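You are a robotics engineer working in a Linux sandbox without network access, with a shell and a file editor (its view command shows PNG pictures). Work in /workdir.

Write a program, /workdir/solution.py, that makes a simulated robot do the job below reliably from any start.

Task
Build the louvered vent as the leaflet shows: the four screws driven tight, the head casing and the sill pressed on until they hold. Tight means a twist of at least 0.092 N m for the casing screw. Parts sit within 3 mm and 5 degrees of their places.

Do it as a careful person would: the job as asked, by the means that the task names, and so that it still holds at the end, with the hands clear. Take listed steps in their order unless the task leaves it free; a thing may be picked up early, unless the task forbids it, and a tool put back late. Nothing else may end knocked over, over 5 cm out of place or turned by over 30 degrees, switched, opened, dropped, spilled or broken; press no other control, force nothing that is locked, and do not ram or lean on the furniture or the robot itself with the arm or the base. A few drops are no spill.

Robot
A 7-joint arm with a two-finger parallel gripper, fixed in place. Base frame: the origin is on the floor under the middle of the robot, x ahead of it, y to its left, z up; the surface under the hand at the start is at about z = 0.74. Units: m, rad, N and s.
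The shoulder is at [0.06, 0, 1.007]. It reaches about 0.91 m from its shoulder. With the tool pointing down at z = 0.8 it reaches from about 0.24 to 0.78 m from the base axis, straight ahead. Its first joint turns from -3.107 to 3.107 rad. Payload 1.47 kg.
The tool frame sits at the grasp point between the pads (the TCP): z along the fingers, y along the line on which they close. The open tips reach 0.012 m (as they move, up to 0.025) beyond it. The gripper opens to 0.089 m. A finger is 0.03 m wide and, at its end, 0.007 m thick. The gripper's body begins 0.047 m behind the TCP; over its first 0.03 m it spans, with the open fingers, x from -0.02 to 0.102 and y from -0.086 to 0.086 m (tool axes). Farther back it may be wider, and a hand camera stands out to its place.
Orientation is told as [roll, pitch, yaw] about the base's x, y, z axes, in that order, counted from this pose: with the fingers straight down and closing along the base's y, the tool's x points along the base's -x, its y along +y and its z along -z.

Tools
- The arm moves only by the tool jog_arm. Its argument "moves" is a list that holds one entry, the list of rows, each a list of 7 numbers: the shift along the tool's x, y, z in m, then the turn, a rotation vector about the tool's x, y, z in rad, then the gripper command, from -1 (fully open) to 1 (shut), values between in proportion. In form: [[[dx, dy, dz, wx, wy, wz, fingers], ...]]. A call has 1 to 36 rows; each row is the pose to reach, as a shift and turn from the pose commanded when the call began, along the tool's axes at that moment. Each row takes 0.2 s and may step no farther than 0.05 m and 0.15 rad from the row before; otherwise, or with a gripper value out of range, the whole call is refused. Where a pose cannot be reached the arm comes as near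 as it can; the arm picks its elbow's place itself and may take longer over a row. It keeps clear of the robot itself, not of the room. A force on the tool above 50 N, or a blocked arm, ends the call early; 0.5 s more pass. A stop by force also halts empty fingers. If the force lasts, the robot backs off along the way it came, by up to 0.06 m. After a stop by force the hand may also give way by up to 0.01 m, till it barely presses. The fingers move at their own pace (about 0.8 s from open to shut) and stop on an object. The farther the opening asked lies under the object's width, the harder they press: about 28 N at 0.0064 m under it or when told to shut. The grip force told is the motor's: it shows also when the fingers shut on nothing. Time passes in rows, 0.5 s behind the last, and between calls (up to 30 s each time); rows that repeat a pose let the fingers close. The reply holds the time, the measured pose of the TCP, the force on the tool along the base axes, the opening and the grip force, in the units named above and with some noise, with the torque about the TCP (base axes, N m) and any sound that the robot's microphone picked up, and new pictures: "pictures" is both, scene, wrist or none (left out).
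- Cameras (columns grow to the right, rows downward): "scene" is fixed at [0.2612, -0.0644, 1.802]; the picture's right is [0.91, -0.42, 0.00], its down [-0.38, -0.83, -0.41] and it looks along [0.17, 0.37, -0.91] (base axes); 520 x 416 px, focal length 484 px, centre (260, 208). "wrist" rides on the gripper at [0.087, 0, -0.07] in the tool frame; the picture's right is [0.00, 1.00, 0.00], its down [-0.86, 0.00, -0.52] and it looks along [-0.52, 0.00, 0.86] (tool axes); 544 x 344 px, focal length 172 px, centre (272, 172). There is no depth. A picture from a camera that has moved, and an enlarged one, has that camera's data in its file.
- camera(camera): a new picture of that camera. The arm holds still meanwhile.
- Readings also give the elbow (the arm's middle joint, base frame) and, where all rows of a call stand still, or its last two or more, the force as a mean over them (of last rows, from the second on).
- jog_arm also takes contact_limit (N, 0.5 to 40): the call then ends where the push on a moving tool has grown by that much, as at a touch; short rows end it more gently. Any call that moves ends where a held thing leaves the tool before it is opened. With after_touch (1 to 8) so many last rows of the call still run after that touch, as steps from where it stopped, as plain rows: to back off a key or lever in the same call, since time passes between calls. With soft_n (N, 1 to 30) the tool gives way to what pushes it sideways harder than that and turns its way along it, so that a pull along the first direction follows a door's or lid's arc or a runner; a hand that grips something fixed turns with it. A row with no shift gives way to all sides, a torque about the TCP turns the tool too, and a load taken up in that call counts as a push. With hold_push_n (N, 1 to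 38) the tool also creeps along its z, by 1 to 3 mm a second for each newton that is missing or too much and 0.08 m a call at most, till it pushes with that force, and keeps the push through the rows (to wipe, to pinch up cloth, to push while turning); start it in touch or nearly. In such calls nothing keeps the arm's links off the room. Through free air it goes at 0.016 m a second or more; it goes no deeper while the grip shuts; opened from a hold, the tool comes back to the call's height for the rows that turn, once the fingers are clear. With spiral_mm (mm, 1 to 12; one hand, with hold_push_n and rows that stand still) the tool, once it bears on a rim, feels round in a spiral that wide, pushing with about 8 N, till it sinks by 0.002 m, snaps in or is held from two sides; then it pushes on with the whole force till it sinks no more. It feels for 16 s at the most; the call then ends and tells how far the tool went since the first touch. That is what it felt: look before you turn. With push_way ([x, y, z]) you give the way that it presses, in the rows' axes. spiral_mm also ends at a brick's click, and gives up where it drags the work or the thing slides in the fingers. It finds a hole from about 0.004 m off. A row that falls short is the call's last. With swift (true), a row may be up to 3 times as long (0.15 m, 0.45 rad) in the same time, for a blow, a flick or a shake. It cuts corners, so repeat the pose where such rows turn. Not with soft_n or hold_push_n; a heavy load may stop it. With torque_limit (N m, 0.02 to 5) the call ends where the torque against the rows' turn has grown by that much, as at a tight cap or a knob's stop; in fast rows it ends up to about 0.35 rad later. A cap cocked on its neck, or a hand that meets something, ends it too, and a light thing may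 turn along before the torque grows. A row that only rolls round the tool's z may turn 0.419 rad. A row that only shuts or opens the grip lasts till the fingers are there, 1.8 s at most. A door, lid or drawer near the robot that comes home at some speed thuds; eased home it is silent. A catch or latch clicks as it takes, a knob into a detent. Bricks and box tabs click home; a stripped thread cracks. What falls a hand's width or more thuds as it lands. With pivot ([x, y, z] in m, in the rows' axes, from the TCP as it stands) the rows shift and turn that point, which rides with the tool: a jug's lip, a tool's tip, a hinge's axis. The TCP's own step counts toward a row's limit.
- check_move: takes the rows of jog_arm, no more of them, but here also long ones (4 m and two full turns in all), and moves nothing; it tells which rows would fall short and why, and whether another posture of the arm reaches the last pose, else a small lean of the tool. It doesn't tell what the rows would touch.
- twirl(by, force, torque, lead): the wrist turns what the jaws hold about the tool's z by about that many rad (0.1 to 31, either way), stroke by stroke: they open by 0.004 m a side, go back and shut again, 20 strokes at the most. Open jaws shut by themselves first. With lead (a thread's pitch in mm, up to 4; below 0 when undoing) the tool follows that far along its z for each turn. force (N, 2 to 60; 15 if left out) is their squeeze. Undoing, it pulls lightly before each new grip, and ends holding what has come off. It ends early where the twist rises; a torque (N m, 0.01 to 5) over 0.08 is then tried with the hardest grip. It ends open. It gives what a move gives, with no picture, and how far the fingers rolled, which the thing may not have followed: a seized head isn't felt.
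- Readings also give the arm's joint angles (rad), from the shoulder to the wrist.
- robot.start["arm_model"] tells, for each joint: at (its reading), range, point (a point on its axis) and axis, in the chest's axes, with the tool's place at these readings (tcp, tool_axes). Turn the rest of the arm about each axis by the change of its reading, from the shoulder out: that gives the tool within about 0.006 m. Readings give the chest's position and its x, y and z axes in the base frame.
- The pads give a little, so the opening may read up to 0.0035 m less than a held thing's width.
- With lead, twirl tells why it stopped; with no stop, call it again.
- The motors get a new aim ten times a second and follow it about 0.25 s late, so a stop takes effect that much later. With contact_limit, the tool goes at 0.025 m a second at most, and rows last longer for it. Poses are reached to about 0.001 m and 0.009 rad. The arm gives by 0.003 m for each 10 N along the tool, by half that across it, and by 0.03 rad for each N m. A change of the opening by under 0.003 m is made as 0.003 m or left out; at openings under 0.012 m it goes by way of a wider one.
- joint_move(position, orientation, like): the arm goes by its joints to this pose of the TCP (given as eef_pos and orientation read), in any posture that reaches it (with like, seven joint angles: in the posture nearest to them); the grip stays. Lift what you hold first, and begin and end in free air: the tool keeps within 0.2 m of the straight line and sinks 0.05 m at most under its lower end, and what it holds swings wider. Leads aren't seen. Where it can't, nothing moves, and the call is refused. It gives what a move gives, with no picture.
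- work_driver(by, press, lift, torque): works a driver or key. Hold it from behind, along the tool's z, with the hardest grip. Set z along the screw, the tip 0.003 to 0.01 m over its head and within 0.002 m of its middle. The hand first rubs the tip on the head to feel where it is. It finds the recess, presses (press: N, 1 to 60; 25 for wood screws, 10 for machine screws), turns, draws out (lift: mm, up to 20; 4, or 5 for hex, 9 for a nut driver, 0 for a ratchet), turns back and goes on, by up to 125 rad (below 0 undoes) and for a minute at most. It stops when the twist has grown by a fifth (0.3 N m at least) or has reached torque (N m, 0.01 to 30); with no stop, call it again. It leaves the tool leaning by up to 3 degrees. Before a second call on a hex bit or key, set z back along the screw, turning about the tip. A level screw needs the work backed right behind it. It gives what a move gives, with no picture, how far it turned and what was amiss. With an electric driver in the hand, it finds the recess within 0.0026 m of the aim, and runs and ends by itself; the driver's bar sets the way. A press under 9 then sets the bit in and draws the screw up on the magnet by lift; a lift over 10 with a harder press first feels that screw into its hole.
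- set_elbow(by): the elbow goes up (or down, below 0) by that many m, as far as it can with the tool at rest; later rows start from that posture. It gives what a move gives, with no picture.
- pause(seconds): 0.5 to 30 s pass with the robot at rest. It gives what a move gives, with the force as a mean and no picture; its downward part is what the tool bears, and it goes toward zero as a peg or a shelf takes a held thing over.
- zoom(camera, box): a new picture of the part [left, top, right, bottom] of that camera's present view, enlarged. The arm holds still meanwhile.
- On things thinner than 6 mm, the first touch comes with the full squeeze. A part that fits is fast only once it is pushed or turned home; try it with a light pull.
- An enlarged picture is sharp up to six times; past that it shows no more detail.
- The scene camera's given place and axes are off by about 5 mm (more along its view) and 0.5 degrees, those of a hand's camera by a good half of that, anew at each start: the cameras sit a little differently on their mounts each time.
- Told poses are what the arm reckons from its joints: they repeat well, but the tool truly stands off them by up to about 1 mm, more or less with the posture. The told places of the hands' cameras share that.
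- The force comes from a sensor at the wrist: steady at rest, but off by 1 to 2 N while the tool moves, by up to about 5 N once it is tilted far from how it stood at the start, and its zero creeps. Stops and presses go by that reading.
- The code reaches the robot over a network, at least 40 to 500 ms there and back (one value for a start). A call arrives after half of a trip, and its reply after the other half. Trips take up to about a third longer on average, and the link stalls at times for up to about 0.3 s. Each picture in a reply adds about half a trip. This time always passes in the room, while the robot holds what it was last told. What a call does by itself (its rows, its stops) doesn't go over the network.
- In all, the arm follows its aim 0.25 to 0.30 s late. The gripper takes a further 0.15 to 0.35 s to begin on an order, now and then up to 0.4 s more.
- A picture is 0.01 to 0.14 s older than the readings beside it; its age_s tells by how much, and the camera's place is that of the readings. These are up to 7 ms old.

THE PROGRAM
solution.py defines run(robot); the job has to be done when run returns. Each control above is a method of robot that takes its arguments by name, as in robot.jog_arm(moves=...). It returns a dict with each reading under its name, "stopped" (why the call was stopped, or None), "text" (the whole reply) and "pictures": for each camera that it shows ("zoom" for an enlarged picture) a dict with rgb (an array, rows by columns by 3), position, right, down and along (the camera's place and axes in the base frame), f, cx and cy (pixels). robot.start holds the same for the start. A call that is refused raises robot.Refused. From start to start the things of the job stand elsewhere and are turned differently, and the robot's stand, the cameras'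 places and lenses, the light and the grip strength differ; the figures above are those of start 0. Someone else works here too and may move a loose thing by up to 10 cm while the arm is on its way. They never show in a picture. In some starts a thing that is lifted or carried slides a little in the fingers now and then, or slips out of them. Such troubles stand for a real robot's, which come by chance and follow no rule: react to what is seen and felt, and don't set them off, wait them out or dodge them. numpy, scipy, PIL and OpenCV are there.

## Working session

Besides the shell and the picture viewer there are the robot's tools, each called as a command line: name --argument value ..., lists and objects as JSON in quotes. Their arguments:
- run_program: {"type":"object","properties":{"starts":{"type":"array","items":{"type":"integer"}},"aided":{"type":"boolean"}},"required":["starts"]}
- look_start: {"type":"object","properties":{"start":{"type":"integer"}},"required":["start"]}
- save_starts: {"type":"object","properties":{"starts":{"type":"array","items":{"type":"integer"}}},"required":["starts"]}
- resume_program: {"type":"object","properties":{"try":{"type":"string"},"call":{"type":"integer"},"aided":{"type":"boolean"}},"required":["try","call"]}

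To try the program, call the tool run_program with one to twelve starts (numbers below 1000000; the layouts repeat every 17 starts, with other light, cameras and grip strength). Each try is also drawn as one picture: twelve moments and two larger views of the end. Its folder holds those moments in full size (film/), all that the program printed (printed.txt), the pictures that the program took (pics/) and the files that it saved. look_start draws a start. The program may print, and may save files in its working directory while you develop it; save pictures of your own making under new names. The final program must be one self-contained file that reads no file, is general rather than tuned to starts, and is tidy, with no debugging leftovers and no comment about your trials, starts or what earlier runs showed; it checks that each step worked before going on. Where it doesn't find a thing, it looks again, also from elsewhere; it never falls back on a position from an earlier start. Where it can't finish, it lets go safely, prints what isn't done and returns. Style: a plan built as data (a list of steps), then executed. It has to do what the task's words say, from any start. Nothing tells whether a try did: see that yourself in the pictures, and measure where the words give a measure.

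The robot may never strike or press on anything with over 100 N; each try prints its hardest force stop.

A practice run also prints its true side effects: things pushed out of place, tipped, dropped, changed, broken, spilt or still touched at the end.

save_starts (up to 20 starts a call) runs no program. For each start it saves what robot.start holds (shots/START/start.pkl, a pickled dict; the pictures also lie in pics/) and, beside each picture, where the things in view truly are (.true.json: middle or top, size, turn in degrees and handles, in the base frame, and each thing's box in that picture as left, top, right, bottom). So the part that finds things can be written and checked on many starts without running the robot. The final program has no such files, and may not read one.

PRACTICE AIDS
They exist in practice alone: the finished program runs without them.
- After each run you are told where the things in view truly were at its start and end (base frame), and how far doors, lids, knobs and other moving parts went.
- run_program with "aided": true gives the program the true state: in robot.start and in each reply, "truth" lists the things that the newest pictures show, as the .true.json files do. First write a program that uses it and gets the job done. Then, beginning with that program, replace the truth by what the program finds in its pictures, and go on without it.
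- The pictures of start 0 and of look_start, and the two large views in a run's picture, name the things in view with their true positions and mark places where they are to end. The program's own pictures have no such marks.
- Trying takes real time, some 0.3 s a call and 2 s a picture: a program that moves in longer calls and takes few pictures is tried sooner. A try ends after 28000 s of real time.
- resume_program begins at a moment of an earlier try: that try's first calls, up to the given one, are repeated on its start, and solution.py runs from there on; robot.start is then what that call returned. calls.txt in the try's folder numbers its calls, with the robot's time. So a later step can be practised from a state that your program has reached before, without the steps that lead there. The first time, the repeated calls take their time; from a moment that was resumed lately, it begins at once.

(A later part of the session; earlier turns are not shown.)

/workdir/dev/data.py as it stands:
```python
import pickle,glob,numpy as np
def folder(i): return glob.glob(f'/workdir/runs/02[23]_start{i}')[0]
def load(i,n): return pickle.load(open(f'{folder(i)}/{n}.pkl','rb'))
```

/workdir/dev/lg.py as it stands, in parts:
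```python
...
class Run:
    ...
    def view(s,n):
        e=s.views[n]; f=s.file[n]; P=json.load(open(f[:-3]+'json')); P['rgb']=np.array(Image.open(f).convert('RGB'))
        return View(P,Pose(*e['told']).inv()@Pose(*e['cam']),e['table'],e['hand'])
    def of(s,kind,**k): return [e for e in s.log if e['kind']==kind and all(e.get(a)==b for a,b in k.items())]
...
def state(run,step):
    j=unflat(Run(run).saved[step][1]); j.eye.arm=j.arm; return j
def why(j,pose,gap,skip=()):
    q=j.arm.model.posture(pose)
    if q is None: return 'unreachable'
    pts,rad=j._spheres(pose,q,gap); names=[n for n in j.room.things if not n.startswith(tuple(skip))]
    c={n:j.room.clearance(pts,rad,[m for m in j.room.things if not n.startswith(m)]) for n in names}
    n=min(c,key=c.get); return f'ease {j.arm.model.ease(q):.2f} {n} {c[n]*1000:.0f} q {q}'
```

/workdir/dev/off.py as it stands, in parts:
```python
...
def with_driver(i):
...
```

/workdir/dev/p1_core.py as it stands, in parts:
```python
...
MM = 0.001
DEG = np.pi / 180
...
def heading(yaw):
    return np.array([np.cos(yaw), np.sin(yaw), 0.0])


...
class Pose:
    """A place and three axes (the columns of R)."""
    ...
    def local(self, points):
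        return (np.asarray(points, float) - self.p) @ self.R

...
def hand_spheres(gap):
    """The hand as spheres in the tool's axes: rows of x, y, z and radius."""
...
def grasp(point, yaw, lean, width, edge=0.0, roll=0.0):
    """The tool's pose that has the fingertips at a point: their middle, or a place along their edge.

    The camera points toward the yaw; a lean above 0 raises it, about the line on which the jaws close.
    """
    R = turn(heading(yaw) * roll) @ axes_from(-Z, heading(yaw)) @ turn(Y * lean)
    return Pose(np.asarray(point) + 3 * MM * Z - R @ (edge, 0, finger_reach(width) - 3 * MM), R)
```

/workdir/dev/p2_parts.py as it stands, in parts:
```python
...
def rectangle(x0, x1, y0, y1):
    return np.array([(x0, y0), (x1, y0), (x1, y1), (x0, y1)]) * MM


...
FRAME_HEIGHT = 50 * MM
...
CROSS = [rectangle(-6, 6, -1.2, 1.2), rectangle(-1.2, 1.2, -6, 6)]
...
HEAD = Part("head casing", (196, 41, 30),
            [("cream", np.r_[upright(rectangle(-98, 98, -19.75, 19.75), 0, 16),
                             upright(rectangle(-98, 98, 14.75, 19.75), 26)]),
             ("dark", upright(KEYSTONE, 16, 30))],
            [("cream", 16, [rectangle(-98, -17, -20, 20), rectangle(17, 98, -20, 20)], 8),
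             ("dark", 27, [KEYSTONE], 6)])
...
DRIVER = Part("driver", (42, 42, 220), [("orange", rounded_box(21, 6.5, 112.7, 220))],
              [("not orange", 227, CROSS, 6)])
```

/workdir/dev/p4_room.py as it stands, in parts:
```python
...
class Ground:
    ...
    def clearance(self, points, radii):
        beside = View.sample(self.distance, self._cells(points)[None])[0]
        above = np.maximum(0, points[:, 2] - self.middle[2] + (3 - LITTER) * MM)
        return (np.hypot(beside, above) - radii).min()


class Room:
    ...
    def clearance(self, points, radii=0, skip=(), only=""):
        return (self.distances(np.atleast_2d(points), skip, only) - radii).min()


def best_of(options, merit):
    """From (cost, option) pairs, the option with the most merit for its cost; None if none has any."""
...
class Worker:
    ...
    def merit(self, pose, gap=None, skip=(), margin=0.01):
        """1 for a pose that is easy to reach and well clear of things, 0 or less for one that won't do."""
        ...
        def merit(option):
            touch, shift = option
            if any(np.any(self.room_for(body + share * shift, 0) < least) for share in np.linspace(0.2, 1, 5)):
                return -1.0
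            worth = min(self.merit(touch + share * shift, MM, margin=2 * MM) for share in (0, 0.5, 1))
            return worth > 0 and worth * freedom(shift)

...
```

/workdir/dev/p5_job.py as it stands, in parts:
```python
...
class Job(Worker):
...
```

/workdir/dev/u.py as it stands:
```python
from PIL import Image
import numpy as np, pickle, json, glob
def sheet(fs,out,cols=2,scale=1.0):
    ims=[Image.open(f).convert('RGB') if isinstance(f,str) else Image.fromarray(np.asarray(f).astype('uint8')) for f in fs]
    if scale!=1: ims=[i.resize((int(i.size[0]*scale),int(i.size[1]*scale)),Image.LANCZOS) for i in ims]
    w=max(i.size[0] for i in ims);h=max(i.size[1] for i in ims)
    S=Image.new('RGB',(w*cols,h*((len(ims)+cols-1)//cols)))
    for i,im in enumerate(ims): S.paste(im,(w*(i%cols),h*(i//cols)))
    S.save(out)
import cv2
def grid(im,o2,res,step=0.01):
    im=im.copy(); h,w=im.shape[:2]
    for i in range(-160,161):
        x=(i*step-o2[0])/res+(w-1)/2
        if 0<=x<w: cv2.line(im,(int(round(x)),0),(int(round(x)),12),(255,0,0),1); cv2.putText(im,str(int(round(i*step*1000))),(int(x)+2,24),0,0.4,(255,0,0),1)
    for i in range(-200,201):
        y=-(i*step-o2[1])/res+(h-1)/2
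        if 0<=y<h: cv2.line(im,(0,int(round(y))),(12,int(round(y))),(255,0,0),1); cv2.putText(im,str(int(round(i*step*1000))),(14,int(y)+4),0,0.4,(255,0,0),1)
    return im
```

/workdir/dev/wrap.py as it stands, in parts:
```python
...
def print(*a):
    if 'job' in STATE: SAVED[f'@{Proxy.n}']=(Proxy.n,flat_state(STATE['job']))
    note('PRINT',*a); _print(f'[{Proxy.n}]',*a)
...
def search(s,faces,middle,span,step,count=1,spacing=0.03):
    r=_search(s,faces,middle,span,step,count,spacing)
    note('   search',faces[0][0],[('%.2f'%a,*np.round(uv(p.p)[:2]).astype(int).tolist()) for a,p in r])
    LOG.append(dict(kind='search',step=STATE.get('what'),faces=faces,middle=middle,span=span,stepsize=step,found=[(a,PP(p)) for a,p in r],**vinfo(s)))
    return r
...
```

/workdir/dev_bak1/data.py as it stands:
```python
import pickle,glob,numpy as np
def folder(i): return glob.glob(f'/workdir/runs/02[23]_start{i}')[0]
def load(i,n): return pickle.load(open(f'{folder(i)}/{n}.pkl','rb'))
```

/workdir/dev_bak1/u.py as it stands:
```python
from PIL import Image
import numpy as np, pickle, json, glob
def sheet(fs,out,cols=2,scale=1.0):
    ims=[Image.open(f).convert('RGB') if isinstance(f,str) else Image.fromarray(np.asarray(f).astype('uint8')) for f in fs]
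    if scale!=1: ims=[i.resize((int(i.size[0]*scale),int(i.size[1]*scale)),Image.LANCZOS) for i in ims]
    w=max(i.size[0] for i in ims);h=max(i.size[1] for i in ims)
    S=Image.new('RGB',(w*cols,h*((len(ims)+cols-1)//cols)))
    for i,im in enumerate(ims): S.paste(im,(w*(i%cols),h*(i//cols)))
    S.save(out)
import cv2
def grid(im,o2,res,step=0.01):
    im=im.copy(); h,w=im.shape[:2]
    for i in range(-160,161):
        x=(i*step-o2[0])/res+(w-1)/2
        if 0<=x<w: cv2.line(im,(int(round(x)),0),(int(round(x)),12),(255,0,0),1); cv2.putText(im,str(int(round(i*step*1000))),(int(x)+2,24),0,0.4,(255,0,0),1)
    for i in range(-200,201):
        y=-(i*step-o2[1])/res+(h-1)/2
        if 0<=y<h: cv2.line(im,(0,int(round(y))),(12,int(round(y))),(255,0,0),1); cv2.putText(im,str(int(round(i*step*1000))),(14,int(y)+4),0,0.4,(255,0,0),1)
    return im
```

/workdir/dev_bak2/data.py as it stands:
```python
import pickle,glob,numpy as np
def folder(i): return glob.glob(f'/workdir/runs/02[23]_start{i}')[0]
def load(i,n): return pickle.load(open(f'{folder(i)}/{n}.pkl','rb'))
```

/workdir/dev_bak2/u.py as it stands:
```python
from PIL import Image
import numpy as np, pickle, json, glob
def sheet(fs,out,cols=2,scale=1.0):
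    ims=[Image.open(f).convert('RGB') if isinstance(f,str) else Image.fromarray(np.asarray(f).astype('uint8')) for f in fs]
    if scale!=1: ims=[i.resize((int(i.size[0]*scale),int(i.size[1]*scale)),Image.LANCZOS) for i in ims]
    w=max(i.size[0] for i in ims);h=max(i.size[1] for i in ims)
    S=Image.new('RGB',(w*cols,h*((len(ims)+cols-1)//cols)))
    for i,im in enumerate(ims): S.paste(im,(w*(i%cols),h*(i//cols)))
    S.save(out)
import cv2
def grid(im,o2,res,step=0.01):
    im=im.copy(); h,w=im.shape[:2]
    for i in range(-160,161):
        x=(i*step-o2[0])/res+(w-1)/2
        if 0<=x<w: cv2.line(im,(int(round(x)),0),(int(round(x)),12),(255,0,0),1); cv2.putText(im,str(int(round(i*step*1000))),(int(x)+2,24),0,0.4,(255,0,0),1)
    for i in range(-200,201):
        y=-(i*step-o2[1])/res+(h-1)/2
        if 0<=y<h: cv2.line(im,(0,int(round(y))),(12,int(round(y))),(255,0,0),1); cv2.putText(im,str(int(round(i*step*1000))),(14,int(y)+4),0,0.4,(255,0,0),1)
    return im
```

```bash
cd /workdir/dev && cat wrap.py && cat mk.py && cat off.py && cat ed.py && cat v.sh vv.sh && cat lg.py && ls /workdir/runs 2>/dev/null | tail -20; ls /workdir
```

```text
# ======== debug wrapper (not part of the final program)
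import pickle, time, copyreg, os
np.set_printoptions(precision=1, suppress=True, linewidth=200)
LOG=[]; TXT=[]; STATE={}
def note(*a):
    TXT.append(f'[{Proxy.n}] '+' '.join(str(x) for x in a))
_print=print
def print(*a):
    if 'job' in STATE: SAVED[f'@{Proxy.n}']=(Proxy.n,flat_state(STATE['job']))
    note('PRINT',*a); _print(f'[{Proxy.n}]',*a)
class Proxy:
    n=0; last=None; truth=None
    def __init__(s,r): s._r=r; s.start=r.start; s.Refused=r.Refused
    def __getattr__(s,name):
        f=getattr(s._r,name)
        def call(**k):
            r=f(**k); Proxy.n+=1; Proxy.last=r
            if name in('zoom','camera'): Proxy.truth=r.get('truth')
            else:
                heard=[l for l in r['text'].split('\n') if l.startswith('heard')]
                if r.get('stopped') or heard or 'hold_push_n' in k or STATE.get('verbose'): note('   ',name,{a:b for a,b in k.items() if a not in('moves','push_way')},'stop:',(r.get('stopped') or '').replace('the force on the tool changed by as much as was asked; the commanded pose now lies on the row\'s line, as far along as the tool got','touch'),heard,'F',r.get('force'),'M',r.get('moment'),'gap',r.get('finger_gap'),'z',r['eef_pos'][2])
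            return r
        return call
def PP(p): return (p.p,p.R)
def vinfo(v): return dict(n=v.n,cam=PP(v.camera),told=PP(v.told),table=v.table_,hand=v.hand_,truth=v.truth)
_vi=View.__init__
def vi(s,picture,correction,table,hand=()):
    _vi(s,picture,correction,table,hand); s.n=Proxy.n; s.table_=table; s.hand_=hand; s.truth=Proxy.truth
    LOG.append(dict(kind='view',step=STATE.get('what'),**vinfo(s)))
View.__init__=vi
def uv(p):
    j=STATE['job']; return ((j.frame.local(p) if j.frame else p)*1000)
_fit=View.fit
def fit(s,part,pose,play,reach):
    out,share=_fit(s,part,pose,play,reach); d=pose.inv()@out
    note('   fit',part.name,'share %.2f'%share,'at',uv(out.p),'d',d.p*1000,np.degrees(turn_of(d.R)))
    LOG.append(dict(kind='fit',step=STATE.get('what'),part=part.name,pose=PP(pose),out=PP(out),play=play,reach=reach,share=share,held=STATE['job'].part is part,**vinfo(s)))
    return out,share
View.fit=fit
_search=View.search
def search(s,faces,middle,span,step,count=1,spacing=0.03):
    r=_search(s,faces,middle,span,step,count,spacing)
    note('   search',faces[0][0],[('%.2f'%a,*np.round(uv(p.p)[:2]).astype(int).tolist()) for a,p in r])
    LOG.append(dict(kind='search',step=STATE.get('what'),faces=faces,middle=middle,span=span,stepsize=step,found=[(a,PP(p)) for a,p in r],**vinfo(s)))
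    return r
View.search=search
_hole=View.hole
def hole(s,place,diameter,reach):
    r=_hole(s,place,diameter,reach)
    note('   hole',None if r is None else uv(s.at_height(r,place[2])))
    LOG.append(dict(kind='hole',step=STATE.get('what'),place=place,diameter=diameter,reach=reach,pixel=r,**vinfo(s)))
    return r
View.hole=hole
_cal=Eye.calibrate
def cal(s,*a):
    r=_cal(s,*a); note('   cal',s.correction.p*1000,np.degrees(turn_of(s.correction.R))*10,'frame',r[0].p*1000,'%.2f'%np.degrees(r[0].yaw),'miss %.2f'%(r[1]*1000)); return r
Eye.calibrate=cal
_follow=Arm.follow
def follow(s,poses,*a,**k):
    r=_follow(s,poses,*a,**k)
    if r and 'contact_limit' not in k and 'hold_push_n' not in k:
        note('   FOLLOW',r,'q',np.round(s.q*100),'want',np.round(s.model.posture(poses[-1])*100) if s.model.posture(poses[-1]) is not None else None,'off',s.tool.gap_to(poses[-1]),s.reply['text'][:200].replace('\n',' | '))
    return r
Arm.follow=follow
_unwind=Arm.unwind
def unwind(s):
    q=s.q; t=s.reply.get('t'); _unwind(s); note('   UNWIND',q,s.q,'took',s.reply['t']-(t or 0))
Arm.unwind=unwind
_feel=Worker.feel
def feel(s,goal,*a,**k):
    r=_feel(s,goal,*a,**k); note('   feel short %.1f'%(r*1000),'tcp',uv(s.arm.tool.p),'q',s.arm.q); return r
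Worker.feel=feel
_shut=Worker.shut_on
def shut(s,part,*a):
    r=_shut(s,part,*a); note('   shut',part.name,r,'%.1f'%(s.arm.gap*1000),'tool z',np.round(s.frame.R.T@s.arm.tool.z*100)); return r
Worker.shut_on=shut
def held_truth(s,tag):
    LOG.append(dict(kind='held',tag=tag,n=Proxy.n,part=s.part.name,tool=PP(s.arm.tool),hold=PP(s.hold),step=STATE.get('what'),gap=s.arm.gap))
    pose=s.arm.tool@s.hold; c=pose@((s.part.bulk.min(0)+s.part.bulk.max(0))/2)
    ts=[t for t in Proxy.truth or [] if s.part.name.split()[-1].replace('screw','casing screw') in t['name'] and 'centre' in t]
    if ts:
        t=min(ts,key=lambda t:np.linalg.norm(c-t['centre']))
        if np.linalg.norm(c-t['centre'])<0.06: note('   TRUTH',tag,s.part.name,'d(tool)',s.arm.tool.R.T@(t['centre']-c)*1000,'tilt',t.get('tilt'),'exp %.0f'%np.degrees(np.arccos(min(1,pose.z[2]))),'dyaw %.0f'%((t['yaw']-np.degrees(pose.yaw)+45)%90-45),'gap %.1f'%(s.arm.gap*1000))
_travel=Worker.travel
def travel(s,goal):
    _travel(s,goal)
    if s.part and AIDED(): s.eye.look(s.arm.tool@s.hold@s.part.corners,0.02); held_truth(s,'refit')
Worker.travel=travel
def AIDED(): return 'truth' in STATE['robot'].start
_shut2=Worker.shut_on
def shut2(s,part,*a):
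    r=_shut2(s,part,*a)
    if r and AIDED(): s.eye.look(s.arm.tool@s.hold@part.corners,6*MM); held_truth(s,'shut')
    return r
Worker.shut_on=shut2
PARTS={k:v for k,v in list(globals().items()) if isinstance(v,Part)}
class Pk(pickle.Pickler):
    def persistent_id(s,o):
        for k,v in PARTS.items():
            if o is v: return k
        if isinstance(o,Proxy): return 'robot'
        if isinstance(o,type) and o.__name__ in globals() and o.__module__==Pose.__module__: return o.__name__
        if isinstance(o,View): return 'none'
class Un(pickle.Unpickler):
    def persistent_load(s,k): return STATE['robot'] if k=='robot' else None if k=='none' else globals()[k]
def flat_state(o):
    if isinstance(o,Part): return ('#part',[k for k,v in PARTS.items() if v is o][0])
    if isinstance(o,Proxy): return ('#robot',)
    if isinstance(o,View): return None
    if type(o).__name__ in ('Pose','Arm','Eye','Room','Job','Kinematics'):
        return ('#obj',type(o).__name__,{k:flat_state(v) for k,v in o.__dict__.items() if not(type(o).__name__=='Eye' and k=='arm') and k!='reply'})
    if isinstance(o,defaultdict): return ('#dd',[(flat_state(k),flat_state(v)) for k,v in o.items()])
    if type(o).__name__=='Ground': return None
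    if isinstance(o,dict): return ('#dict',[(flat_state(k),flat_state(v)) for k,v in o.items()])
    if isinstance(o,list): return [flat_state(v) for v in o]
    if isinstance(o,tuple): return ('#tuple',[flat_state(v) for v in o])
    return o
def unflat(o):
    if isinstance(o,list): return [unflat(v) for v in o]
    if isinstance(o,tuple):
        if o[0]=='#part': return PARTS[o[1]]
        if o[0]=='#robot': return STATE['robot']
        if o[0]=='#dd': return defaultdict(list,{unflat(k):unflat(v) for k,v in o[1]})
        if o[0]=='#dict': return {unflat(k):unflat(v) for k,v in o[1]}
        if o[0]=='#tuple': return tuple(unflat(v) for v in o[1])
        x=object.__new__(globals()[o[1]]); x.__dict__.update({k:unflat(v) for k,v in o[2].items()}); return x
    return o
SAVED={}
_carry=carry_out
def carry_out(job,step):
    STATE['job']=job; STATE['what']=step[0]
    SAVED[step[0]]=(Proxy.n,flat_state(job))
    note('==',step[0],'t',job.arm.reply.get('t'))
    if step[0]==STOP: return False
    return _carry(job,step)
_run=run
def run(robot):
    global PLAN,Job
    robot=STATE['robot']=Proxy(robot)
    if RESUME:
        what,n,state=pickle.loads(RESUME); Proxy.n=n
        job=unflat(state); job.eye.arm=job.arm; job.arm.reply={'text':''}; job.arm.__dict__.setdefault('sounds',[])
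        PLAN=PLAN[[s[0] for s in PLAN].index(what):]
        cls=Job
        for k,v in EXTRA.items(): job.__dict__.setdefault(k,v)
        cls.__new__=lambda c,*a:job; cls.__init__=lambda s,*a:None
    try: _run(robot)
    except SystemExit: print('exit')
    finally:
        open('log.txt','w').write('\n'.join(TXT)+'\n'); pickle.dump((LOG,SAVED),open('log.pkl','wb'))
EXTRA={'astray':{},'tried':[]}
"""mk.py [final] | [stop=STEP] [from=RUNDIR:STEP]"""
import sys,pickle,glob
src=''.join(open(f).read() for f in sorted(glob.glob('/workdir/dev/p[0-9]_*.py')))
a=dict((x.split('=',1)+[''])[:2] for x in sys.argv[1:])
if 'final' not in a:
    src+=open('/workdir/dev/wrap.py').read()
    res=None
    if 'from' in a:
        d,what,*stp=a['from'].split(':'); d=glob.glob(f'/workdir/runs/{d}*')[0]
        n,state=pickle.load(open(d+'/log.pkl','rb'))[1][what]; res=pickle.dumps(((stp or [what])[0],n,state)); print('resume',d,'call',n)
    src+=f'STOP={a.get("stop")!r}\nRESUME={res!r}\n'
    if 'extra' in a: src+=open(a['extra']).read()
open('/workdir/solution.py','w').write(src); compile(src,'s','exec')
__name__='x'; exec(open('/workdir/dev/lg.py').read())
from data import load
import pickle
def offline(i):
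    T,p,R,am=load(i,'T'); T=list(T.values())
    start=pickle.load(open(glob.glob(f'/workdir/shots/{i}/start.pkl')[0],'rb'))
    class Rb: pass
    rb=Rb(); rb.start=start
    j=Job(rb); j.frame=Pose(p,R); j.T=T
    j.eye.calibrate=lambda s,f:(f,0); j.settle_frame()
    j.rack=j.frame@Pose.flat(-0.3,-0.065,0,0); j.room.put("rack", j.rack, *RACK_BOXES); [j.room.put(f"slat {s}", j.slot_pose(s), SLAT.box) for s in range(9)]
    D=[t for t in T if 'electric' in t['name']]
    j.D=D
    return j
if len(sys.argv)>1 and sys.argv[1]=='show':
    for i in range(17):
        j=offline(i); print(i,[(np.round(j.frame.local(t['centre'])*1000),round((t['yaw']-np.degrees(j.frame.yaw))%360)) for t in j.T if 'driver' in t['name']],j.frame.local(j.arm.model.shoulder)*1000)
DRV={0:(262,97,21),3:(238,60,0),14:(260,42,0)}
def with_driver(i):
    j=offline(i)
    if j.D:
        t=j.D[0]; yaw=np.radians(t['yaw']); c=np.array(t['centre'])+0.003*heading(yaw)
    else:
        u,v,a=DRV[i]; c=j.frame@(u*MM,v*MM,0); yaw=j.frame.yaw+a*DEG
    j.driver=Pose.flat(c[0],c[1],j.table+DRIVER_FOOT,yaw); foot=j.on_table(c); stand=Pose.flat(*foot,yaw)
    j.room.put("stand", stand, (-55, 139, -35, 35, 0, 70)); j.room.put("hand driver", stand@Pose((0.081,0,0)), (-18, 18, -18, 18, 0, 198))
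    j.room.put("driver", j.driver, (-22, 22, -22, 22, 60, 221)); j.room.drop("unseen")
    return j
def sub(f,a,b):
    f={'1':'p1_core.py','2':'p2_parts.py','3':'p3_vision.py','4':'p4_room.py','5':'p5_job.py'}.get(str(f),f); f='/workdir/dev/'+f
    s=open(f).read(); assert s.count(a)==1,(f,s.count(a),a); open(f,'w').write(s.replace(a,b))
def between(f,a,b,new):
    f={'1':'p1_core.py','2':'p2_parts.py','3':'p3_vision.py','4':'p4_room.py','5':'p5_job.py'}.get(str(f),f); f='/workdir/dev/'+f
    s=open(f).read(); assert s.count(a)==1,(f,s.count(a),a); i=s.index(a); k=s.index(b,i+1) if b else len(s); open(f,'w').write(s[:i]+new+s[k:])
#!/bin/bash
# v.sh RUN [from-pattern] [lines]: compact view of a run's log
f=$(ls -d /workdir/runs/$1* | awk '{print length, $0}' | sort -n | head -1 | cut -d' ' -f2)/log.txt
sed -n "/${2:-==}/,\$p" $f | sed -E "s/ +/ /g; s/stopped in row [0-9]+: //; s/jog_arm //; s/'//g; s/\[ /[/g; s/ \]/]/g; s/\. / /g; s/\.\]/]/g; s/ q \[.*//" | grep -v "${X:-contact_limit}" | cut -c1-${W:-130} | head -${3:-60}
#!/bin/bash
# vv.sh RUN [N]: short log
grep -E "==|GRIP|DRAG|SURVEY|draw out|TRUTH|shut |feel|PRINT|hold_push" /workdir/runs/$1/log.txt | sed -e 's/ q \[.*//' -e 's/ tcp.*//' -e 's/ \[\[.*//' -e 's/\(\.[0-9][0-9][0-9]\)[0-9]*/\1/g' | cut -c1-${W:-130} | sed -n "${2:-1,60}p" | awk '{ if ($2=="feel") printf "(%s) ", $4; else print }'
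import sys,glob,json,pickle,time; sys.path.insert(0,'/workdir/dev')
from u import *
for f in sorted(glob.glob('/workdir/dev/p[0-9]_*.py')): exec(open(f).read())
np.set_printoptions(precision=1,suppress=True,linewidth=200)
PARTS={v.name:v for v in list(globals().values()) if isinstance(v,Part)}
class Run:
    def __init__(s,name):
        s.d=sorted(glob.glob(f'/workdir/runs/{name}*'),key=len)[0]; s.log,s.saved=pickle.load(open(s.d+'/log.pkl','rb'))
        fs=sorted([f for f in glob.glob(s.d+'/pics/*.png') if not f.split('/')[-1].startswith('000')],key=lambda f:int(f.split('/')[-1].split('_')[0]))
        vs=[e for e in s.log if e['kind']=='view']; s.file=dict(zip([e['n'] for e in vs],fs[len(fs)-len(vs):])); s.views={e['n']:e for e in vs}
    def view(s,n):
        e=s.views[n]; f=s.file[n]; P=json.load(open(f[:-3]+'json')); P['rgb']=np.array(Image.open(f).convert('RGB'))
        return View(P,Pose(*e['told']).inv()@Pose(*e['cam']),e['table'],e['hand'])
    def of(s,kind,**k): return [e for e in s.log if e['kind']==kind and all(e.get(a)==b for a,b in k.items())]
    def truth(s,n,name): return [t for t in s.views[n]['truth'] or [] if name in t['name']]
    def pic(s,n):
        v=s.view(n); im=v.rgb.copy()
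        for e in s.log:
            if e['n']!=n: continue
            if e['kind']=='fit':
                draw(v,PARTS[e['part']],Pose(*e['out']),im); cv2.putText(im,'%.2f'%e['share'],(4,34),0,0.5,(255,255,0),1)
            if e['kind']=='hole' and e['pixel'] is not None: cv2.drawMarker(im,tuple(np.int32(e['pixel']+0.5)),(255,0,255),0,7)
            if e['kind']=='search':
                for a,p in e['found']:
                    q=np.int32(v.project(Pose(*p)@(e['faces'][0][1]*MM*Z))); cv2.circle(im,tuple(q),9,(255,0,255),1); cv2.putText(im,'%.2f'%a,tuple(q+8),0,0.4,(255,255,0),1)
        cv2.putText(im,f"{n} {s.views[n]['step']}",(4,16),0,0.5,(255,255,0),1)
        return im
def draw(v,part,pose,im=None,col=(255,0,255)):
    im=v.rgb.copy() if im is None else im
    for m,p,n in v._outline(part,pose):
        for q in v.project(pose@p): cv2.circle(im,(int(round(q[0])),int(round(q[1]))),0,col,-1)
    return im
if __name__=='__main__' and len(sys.argv)>2:
    import os
    ims=[]
    for a in sys.argv[2:]:
        if '_' in a: r=Run(a)
        elif '-' in a: lo,hi=map(int,a.split('-')); ims+=[r.pic(n) for n in r.views if lo<=n<=hi]
        else: ims.append(r.pic(int(a)))
    sheet(ims,'/workdir/pics/a.png',int(sys.argv[1]),float(os.environ.get('S',1)))
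def unflat(o):
    if isinstance(o,list): return [unflat(v) for v in o]
    if isinstance(o,tuple):
        if o[0]=='#part': return globals()[o[1]]
        if o[0]=='#robot': return None
        if o[0]=='#dd': return defaultdict(list,{unflat(k):unflat(v) for k,v in o[1]})
        if o[0]=='#dict': return {unflat(k):unflat(v) for k,v in o[1]}
        if o[0]=='#tuple': return tuple(unflat(v) for v in o[1])
        x=object.__new__(globals()[o[1]]); x.__dict__.update({k:unflat(v) for k,v in o[2].items()}); return x
    return o
def state(run,step):
    j=unflat(Run(run).saved[step][1]); j.eye.arm=j.arm; return j
def why(j,pose,gap,skip=()):
    q=j.arm.model.posture(pose)
    if q is None: return 'unreachable'
    pts,rad=j._spheres(pose,q,gap); names=[n for n in j.room.things if not n.startswith(tuple(skip))]
    c={n:j.room.clearance(pts,rad,[m for m in j.room.things if not n.startswith(m)]) for n in names}
    n=min(c,key=c.get); return f'ease {j.arm.model.ease(q):.2f} {n} {c[n]*1000:.0f} q {q}'
053_start2
053_start5
053_start7
053_start8
053_start9
054_start15
055_start12
055_start13
055_start14
055_start15
055_start2
055_start4
056_start10
056_start11
056_start12
056_start14
056_start15
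056_start16
056_start2
057_start10
dev
dev_bak1
dev_bak2
pics
runs
shots
solution.py
start0
```

```bash
cd /workdir/dev && cp -r /workdir/dev /workdir/dev_bak3 && W=150 ./v.sh 056_start12 "== set the head" 60; echo ------; grep -n "PRINT" /workdir/runs/056_start11/log.txt | cut -c1-150
```

```text
[584] == set the head casing on t 1143.3
[586] search cream [(0.64, 272, -148), (0.19, 281, -33)]
[589] search cream [(0.62, 272, -148), (0.21, 141, -67), (0.18, 281, -33)]
[590] fit head casing share 0.74 at [272.1 -148.2 0] d [0.4 -0.3 0] [0 0 0.6]
[590] fit head casing share 0.26 at [272.5 -150.5 0] d [-2.6 -0.3 0] [0 0 0.6]
[594] fit head casing share 0.13 at [271.8 -148.9 0] d [0.7 -0.2 0] [0 0 -0]
[594] PRINT set the head casing on: the head casing is no longer where it was
[597] search cream [(0.63, 272, -148), (0.22, 141, -67), (0.19, 281, -34)]
[598] fit head casing share 0.74 at [272 -148 0] d [-0.2 -0.2 0] [0 0 0.6]
[598] fit head casing share 0.24 at [272.4 -150.3 0] d [-2 -0.5 0] [0 0 0.6]
[602] fit head casing share 0.15 at [271.7 -149.1 0] d [1.1 -0.2 0] [0 0 0]
[602] PRINT set the head casing on: the head casing is no longer where it was
[605] search cream [(0.63, 272, -148), (0.22, 141, -67), (0.18, 281, -33)]
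[606] fit head casing share 0.76 at [272.1 -148.1 0] d [0.1 0.1 0] [0 0 0.6]
[606] fit head casing share 0.24 at [272.5 -150.4 0] d [-2.3 -0.8 0] [0 0 0.6]
[610] fit head casing share 0.55 at [272.3 -145 0] d [-3.2 0 0] [0 0 -0]
[612] feel short -0.3 tcp [269 -179.9 25.8]
[613] shut head casing True 39.6 tool z [0 0 -100]
[614] TRUTH shut head casing d(tool) [2.8 -0.1 0.2] tilt 0 exp 0 dyaw 0 gap 39.6
[617] TRUTH refit head casing d(tool) [3.4 -1 1.1] tilt 0 exp 0 dyaw -0 gap 39.6
[619] feel short 9.4 tcp [164.8 -33.9 83.2]
[626] feel short 4.3 tcp [165 -41.6 84.1]
[629] feel short 9.4 tcp [164.7 -34.3 83.5]
[636] == press the head casing t 1236.9
[636] PRINT press the head casing: there is no room for the hand
[637] PRINT press the head casing: there is no room for the hand
[638] PRINT press the head casing: there is no room for the hand
[639] PRINT press the head casing: there is no room for the hand
[640] PRINT press the head casing: there is no room for the hand
[641] PRINT press the head casing: there is no room for the hand
[642] PRINT press the head casing: there is no room for the hand
[643] PRINT press the head casing: there is no room for the hand
[644] PRINT Not done: press the head casing and the steps after it
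------
146:[247] PRINT far side casing: the fingers missed the side casing
186:[314] PRINT stand screw 1: the screw is no longer where it was
192:[322] PRINT stand screw 1: the screw is no longer where it was
198:[330] PRINT stand screw 1: the screw is no longer where it was
204:[338] PRINT stand screw 1: the screw is no longer where it was
404:[657] PRINT The vent is built.
```

```bash
cd /workdir/dev && sed -n '132,150p;178,222p' /workdir/runs/056_start11/log.txt | sed -E "s/ +/ /g" | cut -c1-170; S=0.9 python3 lg.py 2 056_start12 594 610 056_start11 314 246 2>&1 | tail -3
cat > t50.py <<'E'
exec(open('/workdir/dev/off.py').read())
j=state('056_start12','press the head casing'); j.ground=None
top=j.frame@(0.156,0,FRAME_HEIGHT+HEAD.height)
for sw in np.arange(-3,4)*np.pi/6:
    g=grasp(top,j.frame.yaw+np.pi/2+sw,0,0)
    print(round(sw,2),j.merit(g,MM,['frame','head casing']),why(j,g+0.025*Z,j.arm.gap),j.arm.gap)
E
python3 t50.py
```

```text
[230] == measure the frame once more t 410.2
[232] hole [-104.8 74.2 49.3]
[233] hole [105.1 74. 49.3]
[234] hole [-105. -73.9 49.3]
[235] hole [105.1 -73.9 49.3]
[235] LOCATE [0.1 0.1 0. ] -0.019207310144709108 0.05035818121836203
[235] == far side casing t 413.0
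[237] search cream [('0.84', -38, -143), ('0.76', -30, -220)]
[239] search cream [('0.81', -38, -143), ('0.71', -30, -220), ('0.69', -72, -143)]
[240] fit side casing share 0.95 at [ -39.7 -143.3 0. ] d [1.6 0.1 0. ] [0. 0. 0.]
[240] fit side casing share 0.95 at [ -39.7 -143.3 0. ] d [-1.6 -0.1 0. ] [0. 0. 0.]
[244] fit side casing share 1.00 at [ -39.2 -142.9 0. ] d [0.4 0.5 0. ] [0. 0. 0.]
[246] jog_arm {'contact_limit': 4} stop: stopped in row 1: touch [] F [-0.1, -0.4, -0.1] M [0.07, -0.05, 0.01] gap 0.0484 z 0.7759
[246] feel short 10.6 tcp [ -24. -142.5 35.5] q [ 0.4 0.1 0.2 2.6 -0. 0.5 1.4]
[247] PRINT far side casing: the fingers missed the side casing
[250] search cream [('0.81', 11, -165), ('0.72', -31, -220), ('0.68', -23, -165)]
[251] fit side casing share 0.10 at [ -29.2 -165.6 0. ] d [6.5 1.1 0. ] [ 0. 0. -0.5]
[251] fit side casing share 0.10 at [ -29.2 -165.6 0. ] d [-6.5 -1.1 0. ] [ 0. 0. -0.5]
[252] fit side casing share 0.80 at [ 11.2 -166. 0. ] d [0. 1.4 0. ] [ 0. 0. -0.5]
[305] search thin steel [('0.46', 165, -130), ('0.44', 199, 11), ('0.23', 268, -15), ('0.22', 147, -106)]
[306] search thin steel [('0.51', 431, -120), ('0.32', 453, -140), ('0.21', 275, -215), ('0.19', 374, -191)]
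[307] search thin steel [('0.51', 431, -119), ('0.45', 448, 9), ('0.33', 453, -140), ('0.25', 422, -42)]
[309] search thin steel [('0.48', 167, -129), ('0.26', 131, -93), ('0.24', 60, -91)]
[310] fit screw share 1.00 at [ 166.2 -129.1 0. ] d [0. 0.8 0. ] [ 0. 0. -3.2]
[310] fit screw share 0.52 at [ 152.7 -110.4 0. ] d [0. 0.5 0. ] [ 0. 0. -3.]
[311] PINCH 0.02 0.0 0.0
[314] fit screw share 0.33 at [ 165.7 -128.9 0. ] d [0.4 0.3 0. ] [ 0. 0. -1.4]
[314] PRINT stand screw 1: the screw is no longer where it was
[317] search thin steel [('0.44', 166, -129), ('0.26', 114, -91), ('0.25', 59, -91)]
[318] fit screw share 1.00 at [ 165.9 -129. 0. ] d [0.2 0.1 0. ] [ 0. 0. -3.2]
[318] fit screw share 0.46 at [ 152.6 -110.2 0. ] d [-0.2 1.3 0. ] [ 0. 0. -3.5]
[319] PINCH 0.02 0.0 0.0
[322] fit screw share 0.36 at [ 166.1 -128.9 0. ] d [-0. -0.2 0. ] [ 0. 0. -0.8]
[322] PRINT stand screw 1: the screw is no longer where it was
[325] search thin steel [('0.46', 167, -128), ('0.25', 131, -92), ('0.25', 37, -91)]
[326] fit screw share 1.00 at [ 166.1 -128.8 0. ] d [-0.1 0.7 0. ] [ 0. 0. -2.9]
[326] fit screw share 0.47 at [ 152.6 -110.1 0. ] d [0.1 0.5 0. ] [ 0. 0. -3.1]
[327] PINCH 0.02 0.0 0.0
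[330] fit screw share 0.28 at [ 166.1 -128.9 0. ] d [-0.1 0.1 0. ] [0. 0. 0.3]
[330] PRINT stand screw 1: the screw is no longer where it was
[333] search thin steel [('0.47', 166, -129), ('0.25', 131, -92), ('0.24', 58, -91)]
[334] fit screw share 1.00 at [ 166.1 -129.1 0. ] d [-0.2 0.2 0. ] [ 0. 0. -3.1]
[334] fit screw share 0.52 at [ 152.4 -110.6 0. ] d [0.2 0.8 0. ] [ 0. 0. -2.3]
[335] PINCH 0.02 0.0 0.0
[338] fit screw share 0.36 at [ 166.2 -128.9 0. ] d [ 0.1 -0.2 0. ] [ 0. 0. -0.4]
[338] PRINT stand screw 1: the screw is no longer where it was
[341] search thin steel [('0.45', 166, -129), ('0.24', 131, -92), ('0.24', 37, -91)]
[342] fit screw share 1.00 at [ 165.8 -129.1 0. ] d [0.2 0.2 0. ] [ 0. 0. -3.7]
[342] fit screw share 0.46 at [ 152.6 -110.1 0. ] d [-0.2 1.4 0. ] [ 0. 0. -4.]
[343] PINCH 0.02 0.0 54.99999999999999
[346] fit screw share 0.59 at [ 166.7 -129.7 0. ] d [-1.1 -0.4 0. ] [0. 0. 0.3]
[348] jog_arm {'contact_limit': 2} stop: stopped in row 7: touch [] F [-0.1, -0.3, 0.4] M [0.02, -0.04, 0.0] gap 0.0199 z 0.7666
[348] feel short 3.0 tcp [ 172.8 -139. 26.2] q [-0.1 0.5 -0.1 2.2 1.3 1.1 -2.6]
[350] shut screw True 8.9 tool z [-47. 67. -57.]
[351] TRUTH shut screw d(tool) [-1.2 0.4 1. ] tilt 84 exp 0 dyaw -10 gap 8.9
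[355] TRUTH refit screw d(tool) [-0.3 0.3 0.9] tilt 2 exp 85 dyaw 40 gap 8.9
[357] feel short -0.2 tcp [-83.1 74.1 94.9] q [0.4 0.6 0.2 1.6 0.5 1.1 1.1]
[361] fit screw head share 1.00 at [-105. 73.6 63. ] d [-0.3 -0.8 0. ] [0. 0. 0.]
[361] == stand screw 2 t 593.8
[363] search thin steel [('0.42', 199, 11), ('0.35', 136, 96), ('0.28', 168, 156)]
[364] fit screw share 1.00 at [199. 10.3 0. ] d [0.2 0.7 0. ] [ 0. 0. -2.7]
[364] fit screw share 0.59 at [185.7 -8.4 0. ] d [-0.1 0.3 0. ] [ 0. 0. -2.1]
[367] PINCH 0.02345236523481399 -25.0 0.0
[371] fit screw share 0.42 at [199. 9.3 0. ] d [0.8 0.5 0. ] [ 0. 0. -0.5]
    e=s.views[n]; f=s.file[n]; P=json.load(open(f[:-3]+'json')); P['rgb']=np.array(Image.open(f).convert('RGB'))
      ~~~~~~~^^^
KeyError: 246
-1.57 -0.36386344996851905 ease 0.72 driver -4 q [0.3 0.4 0.  1.7 0.  1.  1.1] 0.0529
-1.05 -3.678570611875989 ease 0.72 driver -37 q [0.3 0.4 0.  1.7 0.  1.  0.6] 0.0529
-0.52 0.26033529528208116 ease 0.72 driver 3 q [0.3 0.4 0.  1.7 0.  1.  0. ] 0.0529
0.0 1.0 ease 0.72 driver -1 q [ 0.3  0.4  0.   1.7  0.   1.  -0.5] 0.0529
0.52 1.0 ease 0.72 driver -2 q [ 0.3  0.4  0.   1.7  0.   1.  -1. ] 0.0529
1.05 1.0 ease 0.72 driver 14 q [ 0.3  0.4  0.   1.7  0.   1.  -1.5] 0.0529
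1.57 1.0 ease 0.72 driver 14 q [ 0.3  0.4  0.   1.7  0.   1.  -2. ] 0.0529
```

```bash
cd /workdir/dev && S=0.9 python3 lg.py 2 056_start12 594 610 056_start11 314 346 371 244 2>&1 | tail -3
```

```text
(no output)
```

View /workdir/pics/a.png

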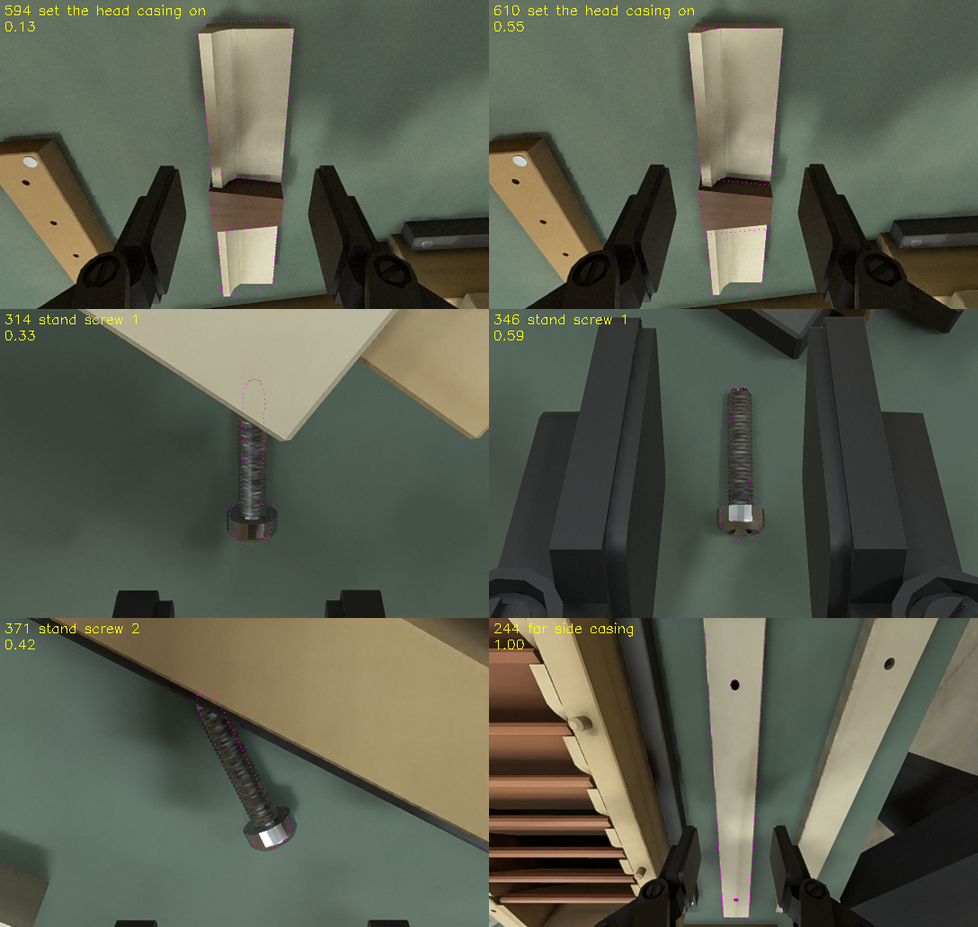

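```bash
cd /workdir/dev && cat t44.py && grep -h "BIT" /workdir/runs/05[3-6]*/log.txt | awk '{ $1=""; print }' | sed -E 's/(\.[0-9][0-9])[0-9]+/\1/' | sed -E "s/ +/ /g" | awk 'NR%4==1' | head -30; python3 - <<'E'
import json,glob
for t in json.load(open('/workdir/start0/pics/000_scene.true.json')) if glob.glob('/workdir/start0/pics/000_scene.true.json') else json.load(open(glob.glob('/workdir/shots/0/pics/*scene.true.json')[0])):
    if 'head' in t['name'] or 'sill' in t['name']: print(t)
E
```

```text
exec(open('/workdir/dev/off.py').read())
for i in range(17):
    j=with_driver(i)
    middle, options = j.driver @ (DRIVER_GRIP * Z), []
    for side, skew, lean in product(range(4), (0, 5, -5, 10, -10,15,-15), (-40, -30, -20,-50,-60)):
        hand = grasp(middle, j.driver.yaw + (90 * side + skew) * DEG, lean * DEG, DRIVER.width)
        options.append((abs(skew) / 30 + abs(lean + 40) / 60, (Pose(middle, hand.R),side,skew,lean)))
    m=lambda o: min(j.merit(o[0] + rise * Z, 0.07, ["driver"]) for rise in (0, 0.09))
    o=best_of(options,m); print(i,'%.2f'%np.linalg.norm((middle-j.arm.model.shoulder)[:2]),o and (o[1:],round(m(o),2)))
 BIT 0.67 [0.4 1. 0. ] [ 1. 0.5 195.9]
 BIT 0.78 [0.8 0. 0. ] [ 0.7 0.7 197. ]
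 BIT 0.91 [-0.8 -1. 0. ] [ -0.9 0.8 195.2]
 BIT 0.90 [ 0.2 -0.2 0. ] [ -0.7 1. 195.9]
 BIT 0.37 [ 1. 0.8 -0. ] [ 2.2 -1.7 195.8]
 BIT 0.83 [ 0.6 -0.4 0. ] [ -0.9 0.9 195.7]
 BIT 0.88 [ 4.4 1.5 -0. ] [ 2.6 2.3 197.1]
 BIT 0.41 [5.4 0.6 0. ] [ 0.9 0.5 196.5]
 BIT 0.30 [-4.4 0.4 -0. ] [ 0.9 0.5 196.8]
 BIT 0.54 [-0.7 2.6 0. ] [ 0.7 1.8 196.2]
 BIT 0.84 [-0.2 -0. -0. ] [ 0.8 1.8 196.7]
 BIT 0.22 [-7. 2.8 0. ] [ -0.5 1.4 196.7]Traceback (most recent call last):
  File "<stdin>", line 3, in <module>
TypeError: string indices must be integers, not 'str'
```

```bash
cd /workdir/dev && cat > t51.py <<'E'
exec(open('/workdir/dev/off.py').read())
GR=[(-40,195,0),(-30,195,0),(-20,195,0),(-50,172,8),(-60,140,6)]
j=with_driver(0)
for lean,h,back in GR+[(-50,165,6),(-50,175,10),(-60,145,8),(-60,135,4)]:
    R=grasp(Z,j.driver.yaw,lean*DEG,0.042).R
    g=Pose(j.driver@(h*MM*Z)+back*MM*heading(j.driver.yaw),R)
    s=hand_spheres(0.07); pts=g@s[:,:3]
    palm=np.abs(s[:,1])<0.03
    cam=g@j.eye.mount; loc=cam.local(j.driver.p)
    print(lean,h,back,'palm clear %.1f'%(1000*j.room.clearance(pts[palm],s[palm,3],only='driver')),'stand %.0f'%(1000*j.room.clearance(pts,s[:,3],only='stand')),'tip row',(j.eye.centre+j.eye.f*loc[:2]/loc[2]), 'lowest above tip %.0f'%(1000*((pts[:,2]-s[:,3]).min()-j.driver.p[2])), 'hand z along yaw',g.z@heading(j.driver.yaw))
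for i in range(17):
    j=with_driver(i); options=[]
    for side, skew, (lean,h,back) in product(range(4), (0, 5, -5, 10, -10,15,-15), GR):
        yaw=j.driver.yaw + (90 * side + skew) * DEG
        g=Pose(j.driver@(h*MM*Z)+back*MM*heading(yaw),grasp(Z,yaw,lean*DEG,0.042).R)
        options.append((abs(skew) / 20 + abs(lean + 40) / 60, (g,side,skew,lean)))
    m=lambda o: min(j.merit(o[0] + rise * Z, 0.07, ["driver"]) for rise in (0, 0.09))
    o=best_of(options,m); print(i,'%.2f'%np.linalg.norm((j.driver.p-j.arm.model.shoulder)[:2]),o and (o[1:],round(m(o),2)), sum(m(x[1])>0 for x in options))
E
python3 t51.py
```

```text
-40 195 0 palm clear 14.7 stand 110 tip row [271.5  22.1] lowest above tip 172 hand z along yaw -0.6427876096865391
-30 195 0 palm clear 13.4 stand 110 tip row [271.6  57.6] lowest above tip 173 hand z along yaw -0.49999999999999994
-20 195 0 palm clear 13.4 stand 111 tip row [271.7  86.3] lowest above tip 174 hand z along yaw -0.3420201433256687
-50 172 8 palm clear 8.2 stand 70 tip row [271.4  10.7] lowest above tip 133 hand z along yaw -0.7660444431189781
-60 140 6 palm clear 14.1 stand 17 tip row [271.3   9.5] lowest above tip 80 hand z along yaw -0.8660254037844386
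-50 165 6 palm clear 6.2 stand 63 tip row [271.4  15.4] lowest above tip 126 hand z along yaw -0.7660444431189781
-50 175 10 palm clear 10.3 stand 73 tip row [271.4  10.2] lowest above tip 136 hand z along yaw -0.7660444431189781
-60 145 8 palm clear 16.1 stand 22 tip row [271.3   4.4] lowest above tip 85 hand z along yaw -0.8660254037844386
-60 135 4 palm clear 12.1 stand 12 tip row [271.3  14.8] lowest above tip 75 hand z along yaw -0.8660254037844386
0 0.74 ((2, 0, -40), 1.0) 51
1 0.63 ((2, 0, -40), 1.0) 64
2 0.84 ((2, 5, -60), np.float64(0.83)) 11
3 0.71 ((2, 0, -40), 1.0) 55
4 0.64 ((2, 0, -40), 1.0) 62
5 0.77 ((3, 0, -40), 1.0) 30
6 0.71 ((2, 0, -40), 1.0) 64
7 0.75 ((2, 0, -40), 1.0) 40
8 0.72 ((3, 0, -30), np.float64(0.82)) 26
9 0.70 ((2, 0, -40), 1.0) 65
10 0.74 ((3, 0, -40), np.float64(0.29)) 21
11 0.75 ((2, 0, -40), 1.0) 46
12 0.66 ((2, 0, -40), 1.0) 65
13 0.63 ((2, 0, -40), 1.0) 62
14 0.77 ((3, 0, -40), 1.0) 28
15 0.67 ((3, 0, -40), 1.0) 53
16 0.80 ((3, -10, -40), np.float64(0.85)) 15
```

```bash
cd /workdir/dev && python3 - <<'E'
import pickle,glob,numpy as np,json
np.set_printoptions(precision=1,suppress=True,linewidth=200)
exec(open('/workdir/dev/off.py').read())
out=[]
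for f in sorted(glob.glob('/workdir/shots/*/start.pkl')):
    s=pickle.load(open(f,'rb')); p=s['pictures']['wrist']
    class Rb: pass
    rb=Rb(); rb.start=s; j=Job(rb)
    out.append((p['f'],*p['rgb'].shape[:2],*(j.eye.mount.p*1000),np.degrees(np.arctan2(j.eye.mount.z[0],j.eye.mount.z[2]))))
out=np.array(out); print(len(out),out.min(0),out.max(0))
T=load(0,'T')[0]
for t in T.values():
    if 'head' in t['name'] or 'sill' in t['name']: print(t)
E
```

```text
17 [171.6 344.  544.   86.   -0.3 -69.3 -31.2] [171.6 344.  544.   86.9   0.5 -68.5 -31.1]
{'name': 'head casing', 'centre': [0.563, 0.205, 0.755], 'size': [0.041, 0.196, 0.03], 'yaw': -46.0, 'tilt': 0, 'foot_top_z': [0.74, 0.77]}
{'name': 'dark sill', 'centre': [0.608, 0.11, 0.753], 'size': [0.023, 0.196, 0.027], 'yaw': 138.0, 'tilt': 0, 'foot_top_z': [0.74, 0.767]}
```

```bash
cd /workdir/dev && cat > t52.py <<'E'
exec(open('/workdir/dev/off.py').read())
import os
F2=[("not orange", 227, CROSS, 6),("orange",227,[rectangle(-18,18,-18,18)],14)]
F3=[("not orange", 227, CROSS, 4),("orange",227,[rectangle(-17,17,-17,17)],10)]
for d in sorted(glob.glob('/workdir/runs/05[3-6]*')):
    try: r=Run(os.path.basename(d))
    except Exception as e: continue
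    es=[e for e in r.of('search') if e['faces'][0][0]=='not orange']
    fits=[e for e in r.of('fit',part='driver') if e['share']>0.6]
    if not es or not fits: continue
    P=Pose(*fits[0]['out'])@(220*MM*Z); s=os.path.basename(d)
    for e in es[:3]:
        v=r.view(e['n']); s+=' |'
        for F in (DRIVER.faces,F2):
            f=v.search(F,e['middle'],0.14,MM,3,0.012)
            s+=' '+','.join('%.2f%s'%(a,'*' if np.linalg.norm((p.p-P)[:2])<0.007 else '') for a,p in f[:2])
    print(s)
E
python3 t52.py
```

```text
053_start1 | 0.39*,0.25 0.51*,0.19
053_start2 | 0.32*,0.29 0.48*,0.23 | 0.32*,0.25 0.48*,0.22 | 0.34*,0.27 0.47*,0.23
053_start5 | 0.32*,0.26 0.51*,0.29 | 0.33*,0.27 0.50*,0.32
053_start7 | 0.33*,0.28 0.49*,0.21
053_start8 | 0.35*,0.26 0.54*,0.26 | 0.35*,0.26 0.50*,0.34
053_start9 | 0.28*,0.24 0.48*,0.21 | 0.26*,0.26 0.44*,0.30
055_start12 | 0.30*,0.23 0.47*,0.19
055_start13 | 0.34*,0.29 0.45*,0.29
055_start14 | 0.32*,0.28 0.51*,0.29
055_start15 | 0.42,0.31* 0.47*,0.28 | 0.36,0.31* 0.47*,0.25 | 0.30*,0.27 0.47*,0.24
055_start2 | 0.32*,0.29 0.47*,0.25 | 0.32*,0.25 0.46*,0.22 | 0.32*,0.26 0.47*,0.22
055_start4 | 0.27*,0.23 0.45*,0.20 | 0.25*,0.24 0.40*,0.29
056_start10 | 0.27*,0.26 0.44*,0.28 | 0.32*,0.25 0.49*,0.35 | 0.35*,0.25 0.51*,0.34
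056_start11 | 0.35,0.30* 0.46*,0.23 | 0.33,0.31* 0.48*,0.22 | 0.28*,0.25 0.49*,0.25
056_start12 | 0.30*,0.23 0.47*,0.19 | 0.29*,0.25 0.40*,0.28 | 0.25,0.25* 0.37*,0.27
056_start14 | 0.32*,0.28 0.52*,0.28 | 0.31*,0.26 0.50*,0.35
056_start15 | 0.42,0.31* 0.47*,0.29 | 0.36,0.31* 0.47*,0.26 | 0.32*,0.27 0.48*,0.24
056_start16 | 0.21,0.21* 0.33*,0.24 | 0.22,0.21* 0.33*,0.28 | 0.25,0.20 0.29*,0.23
056_start2 | 0.31*,0.30 0.47*,0.24 | 0.32*,0.25 0.46*,0.22
```

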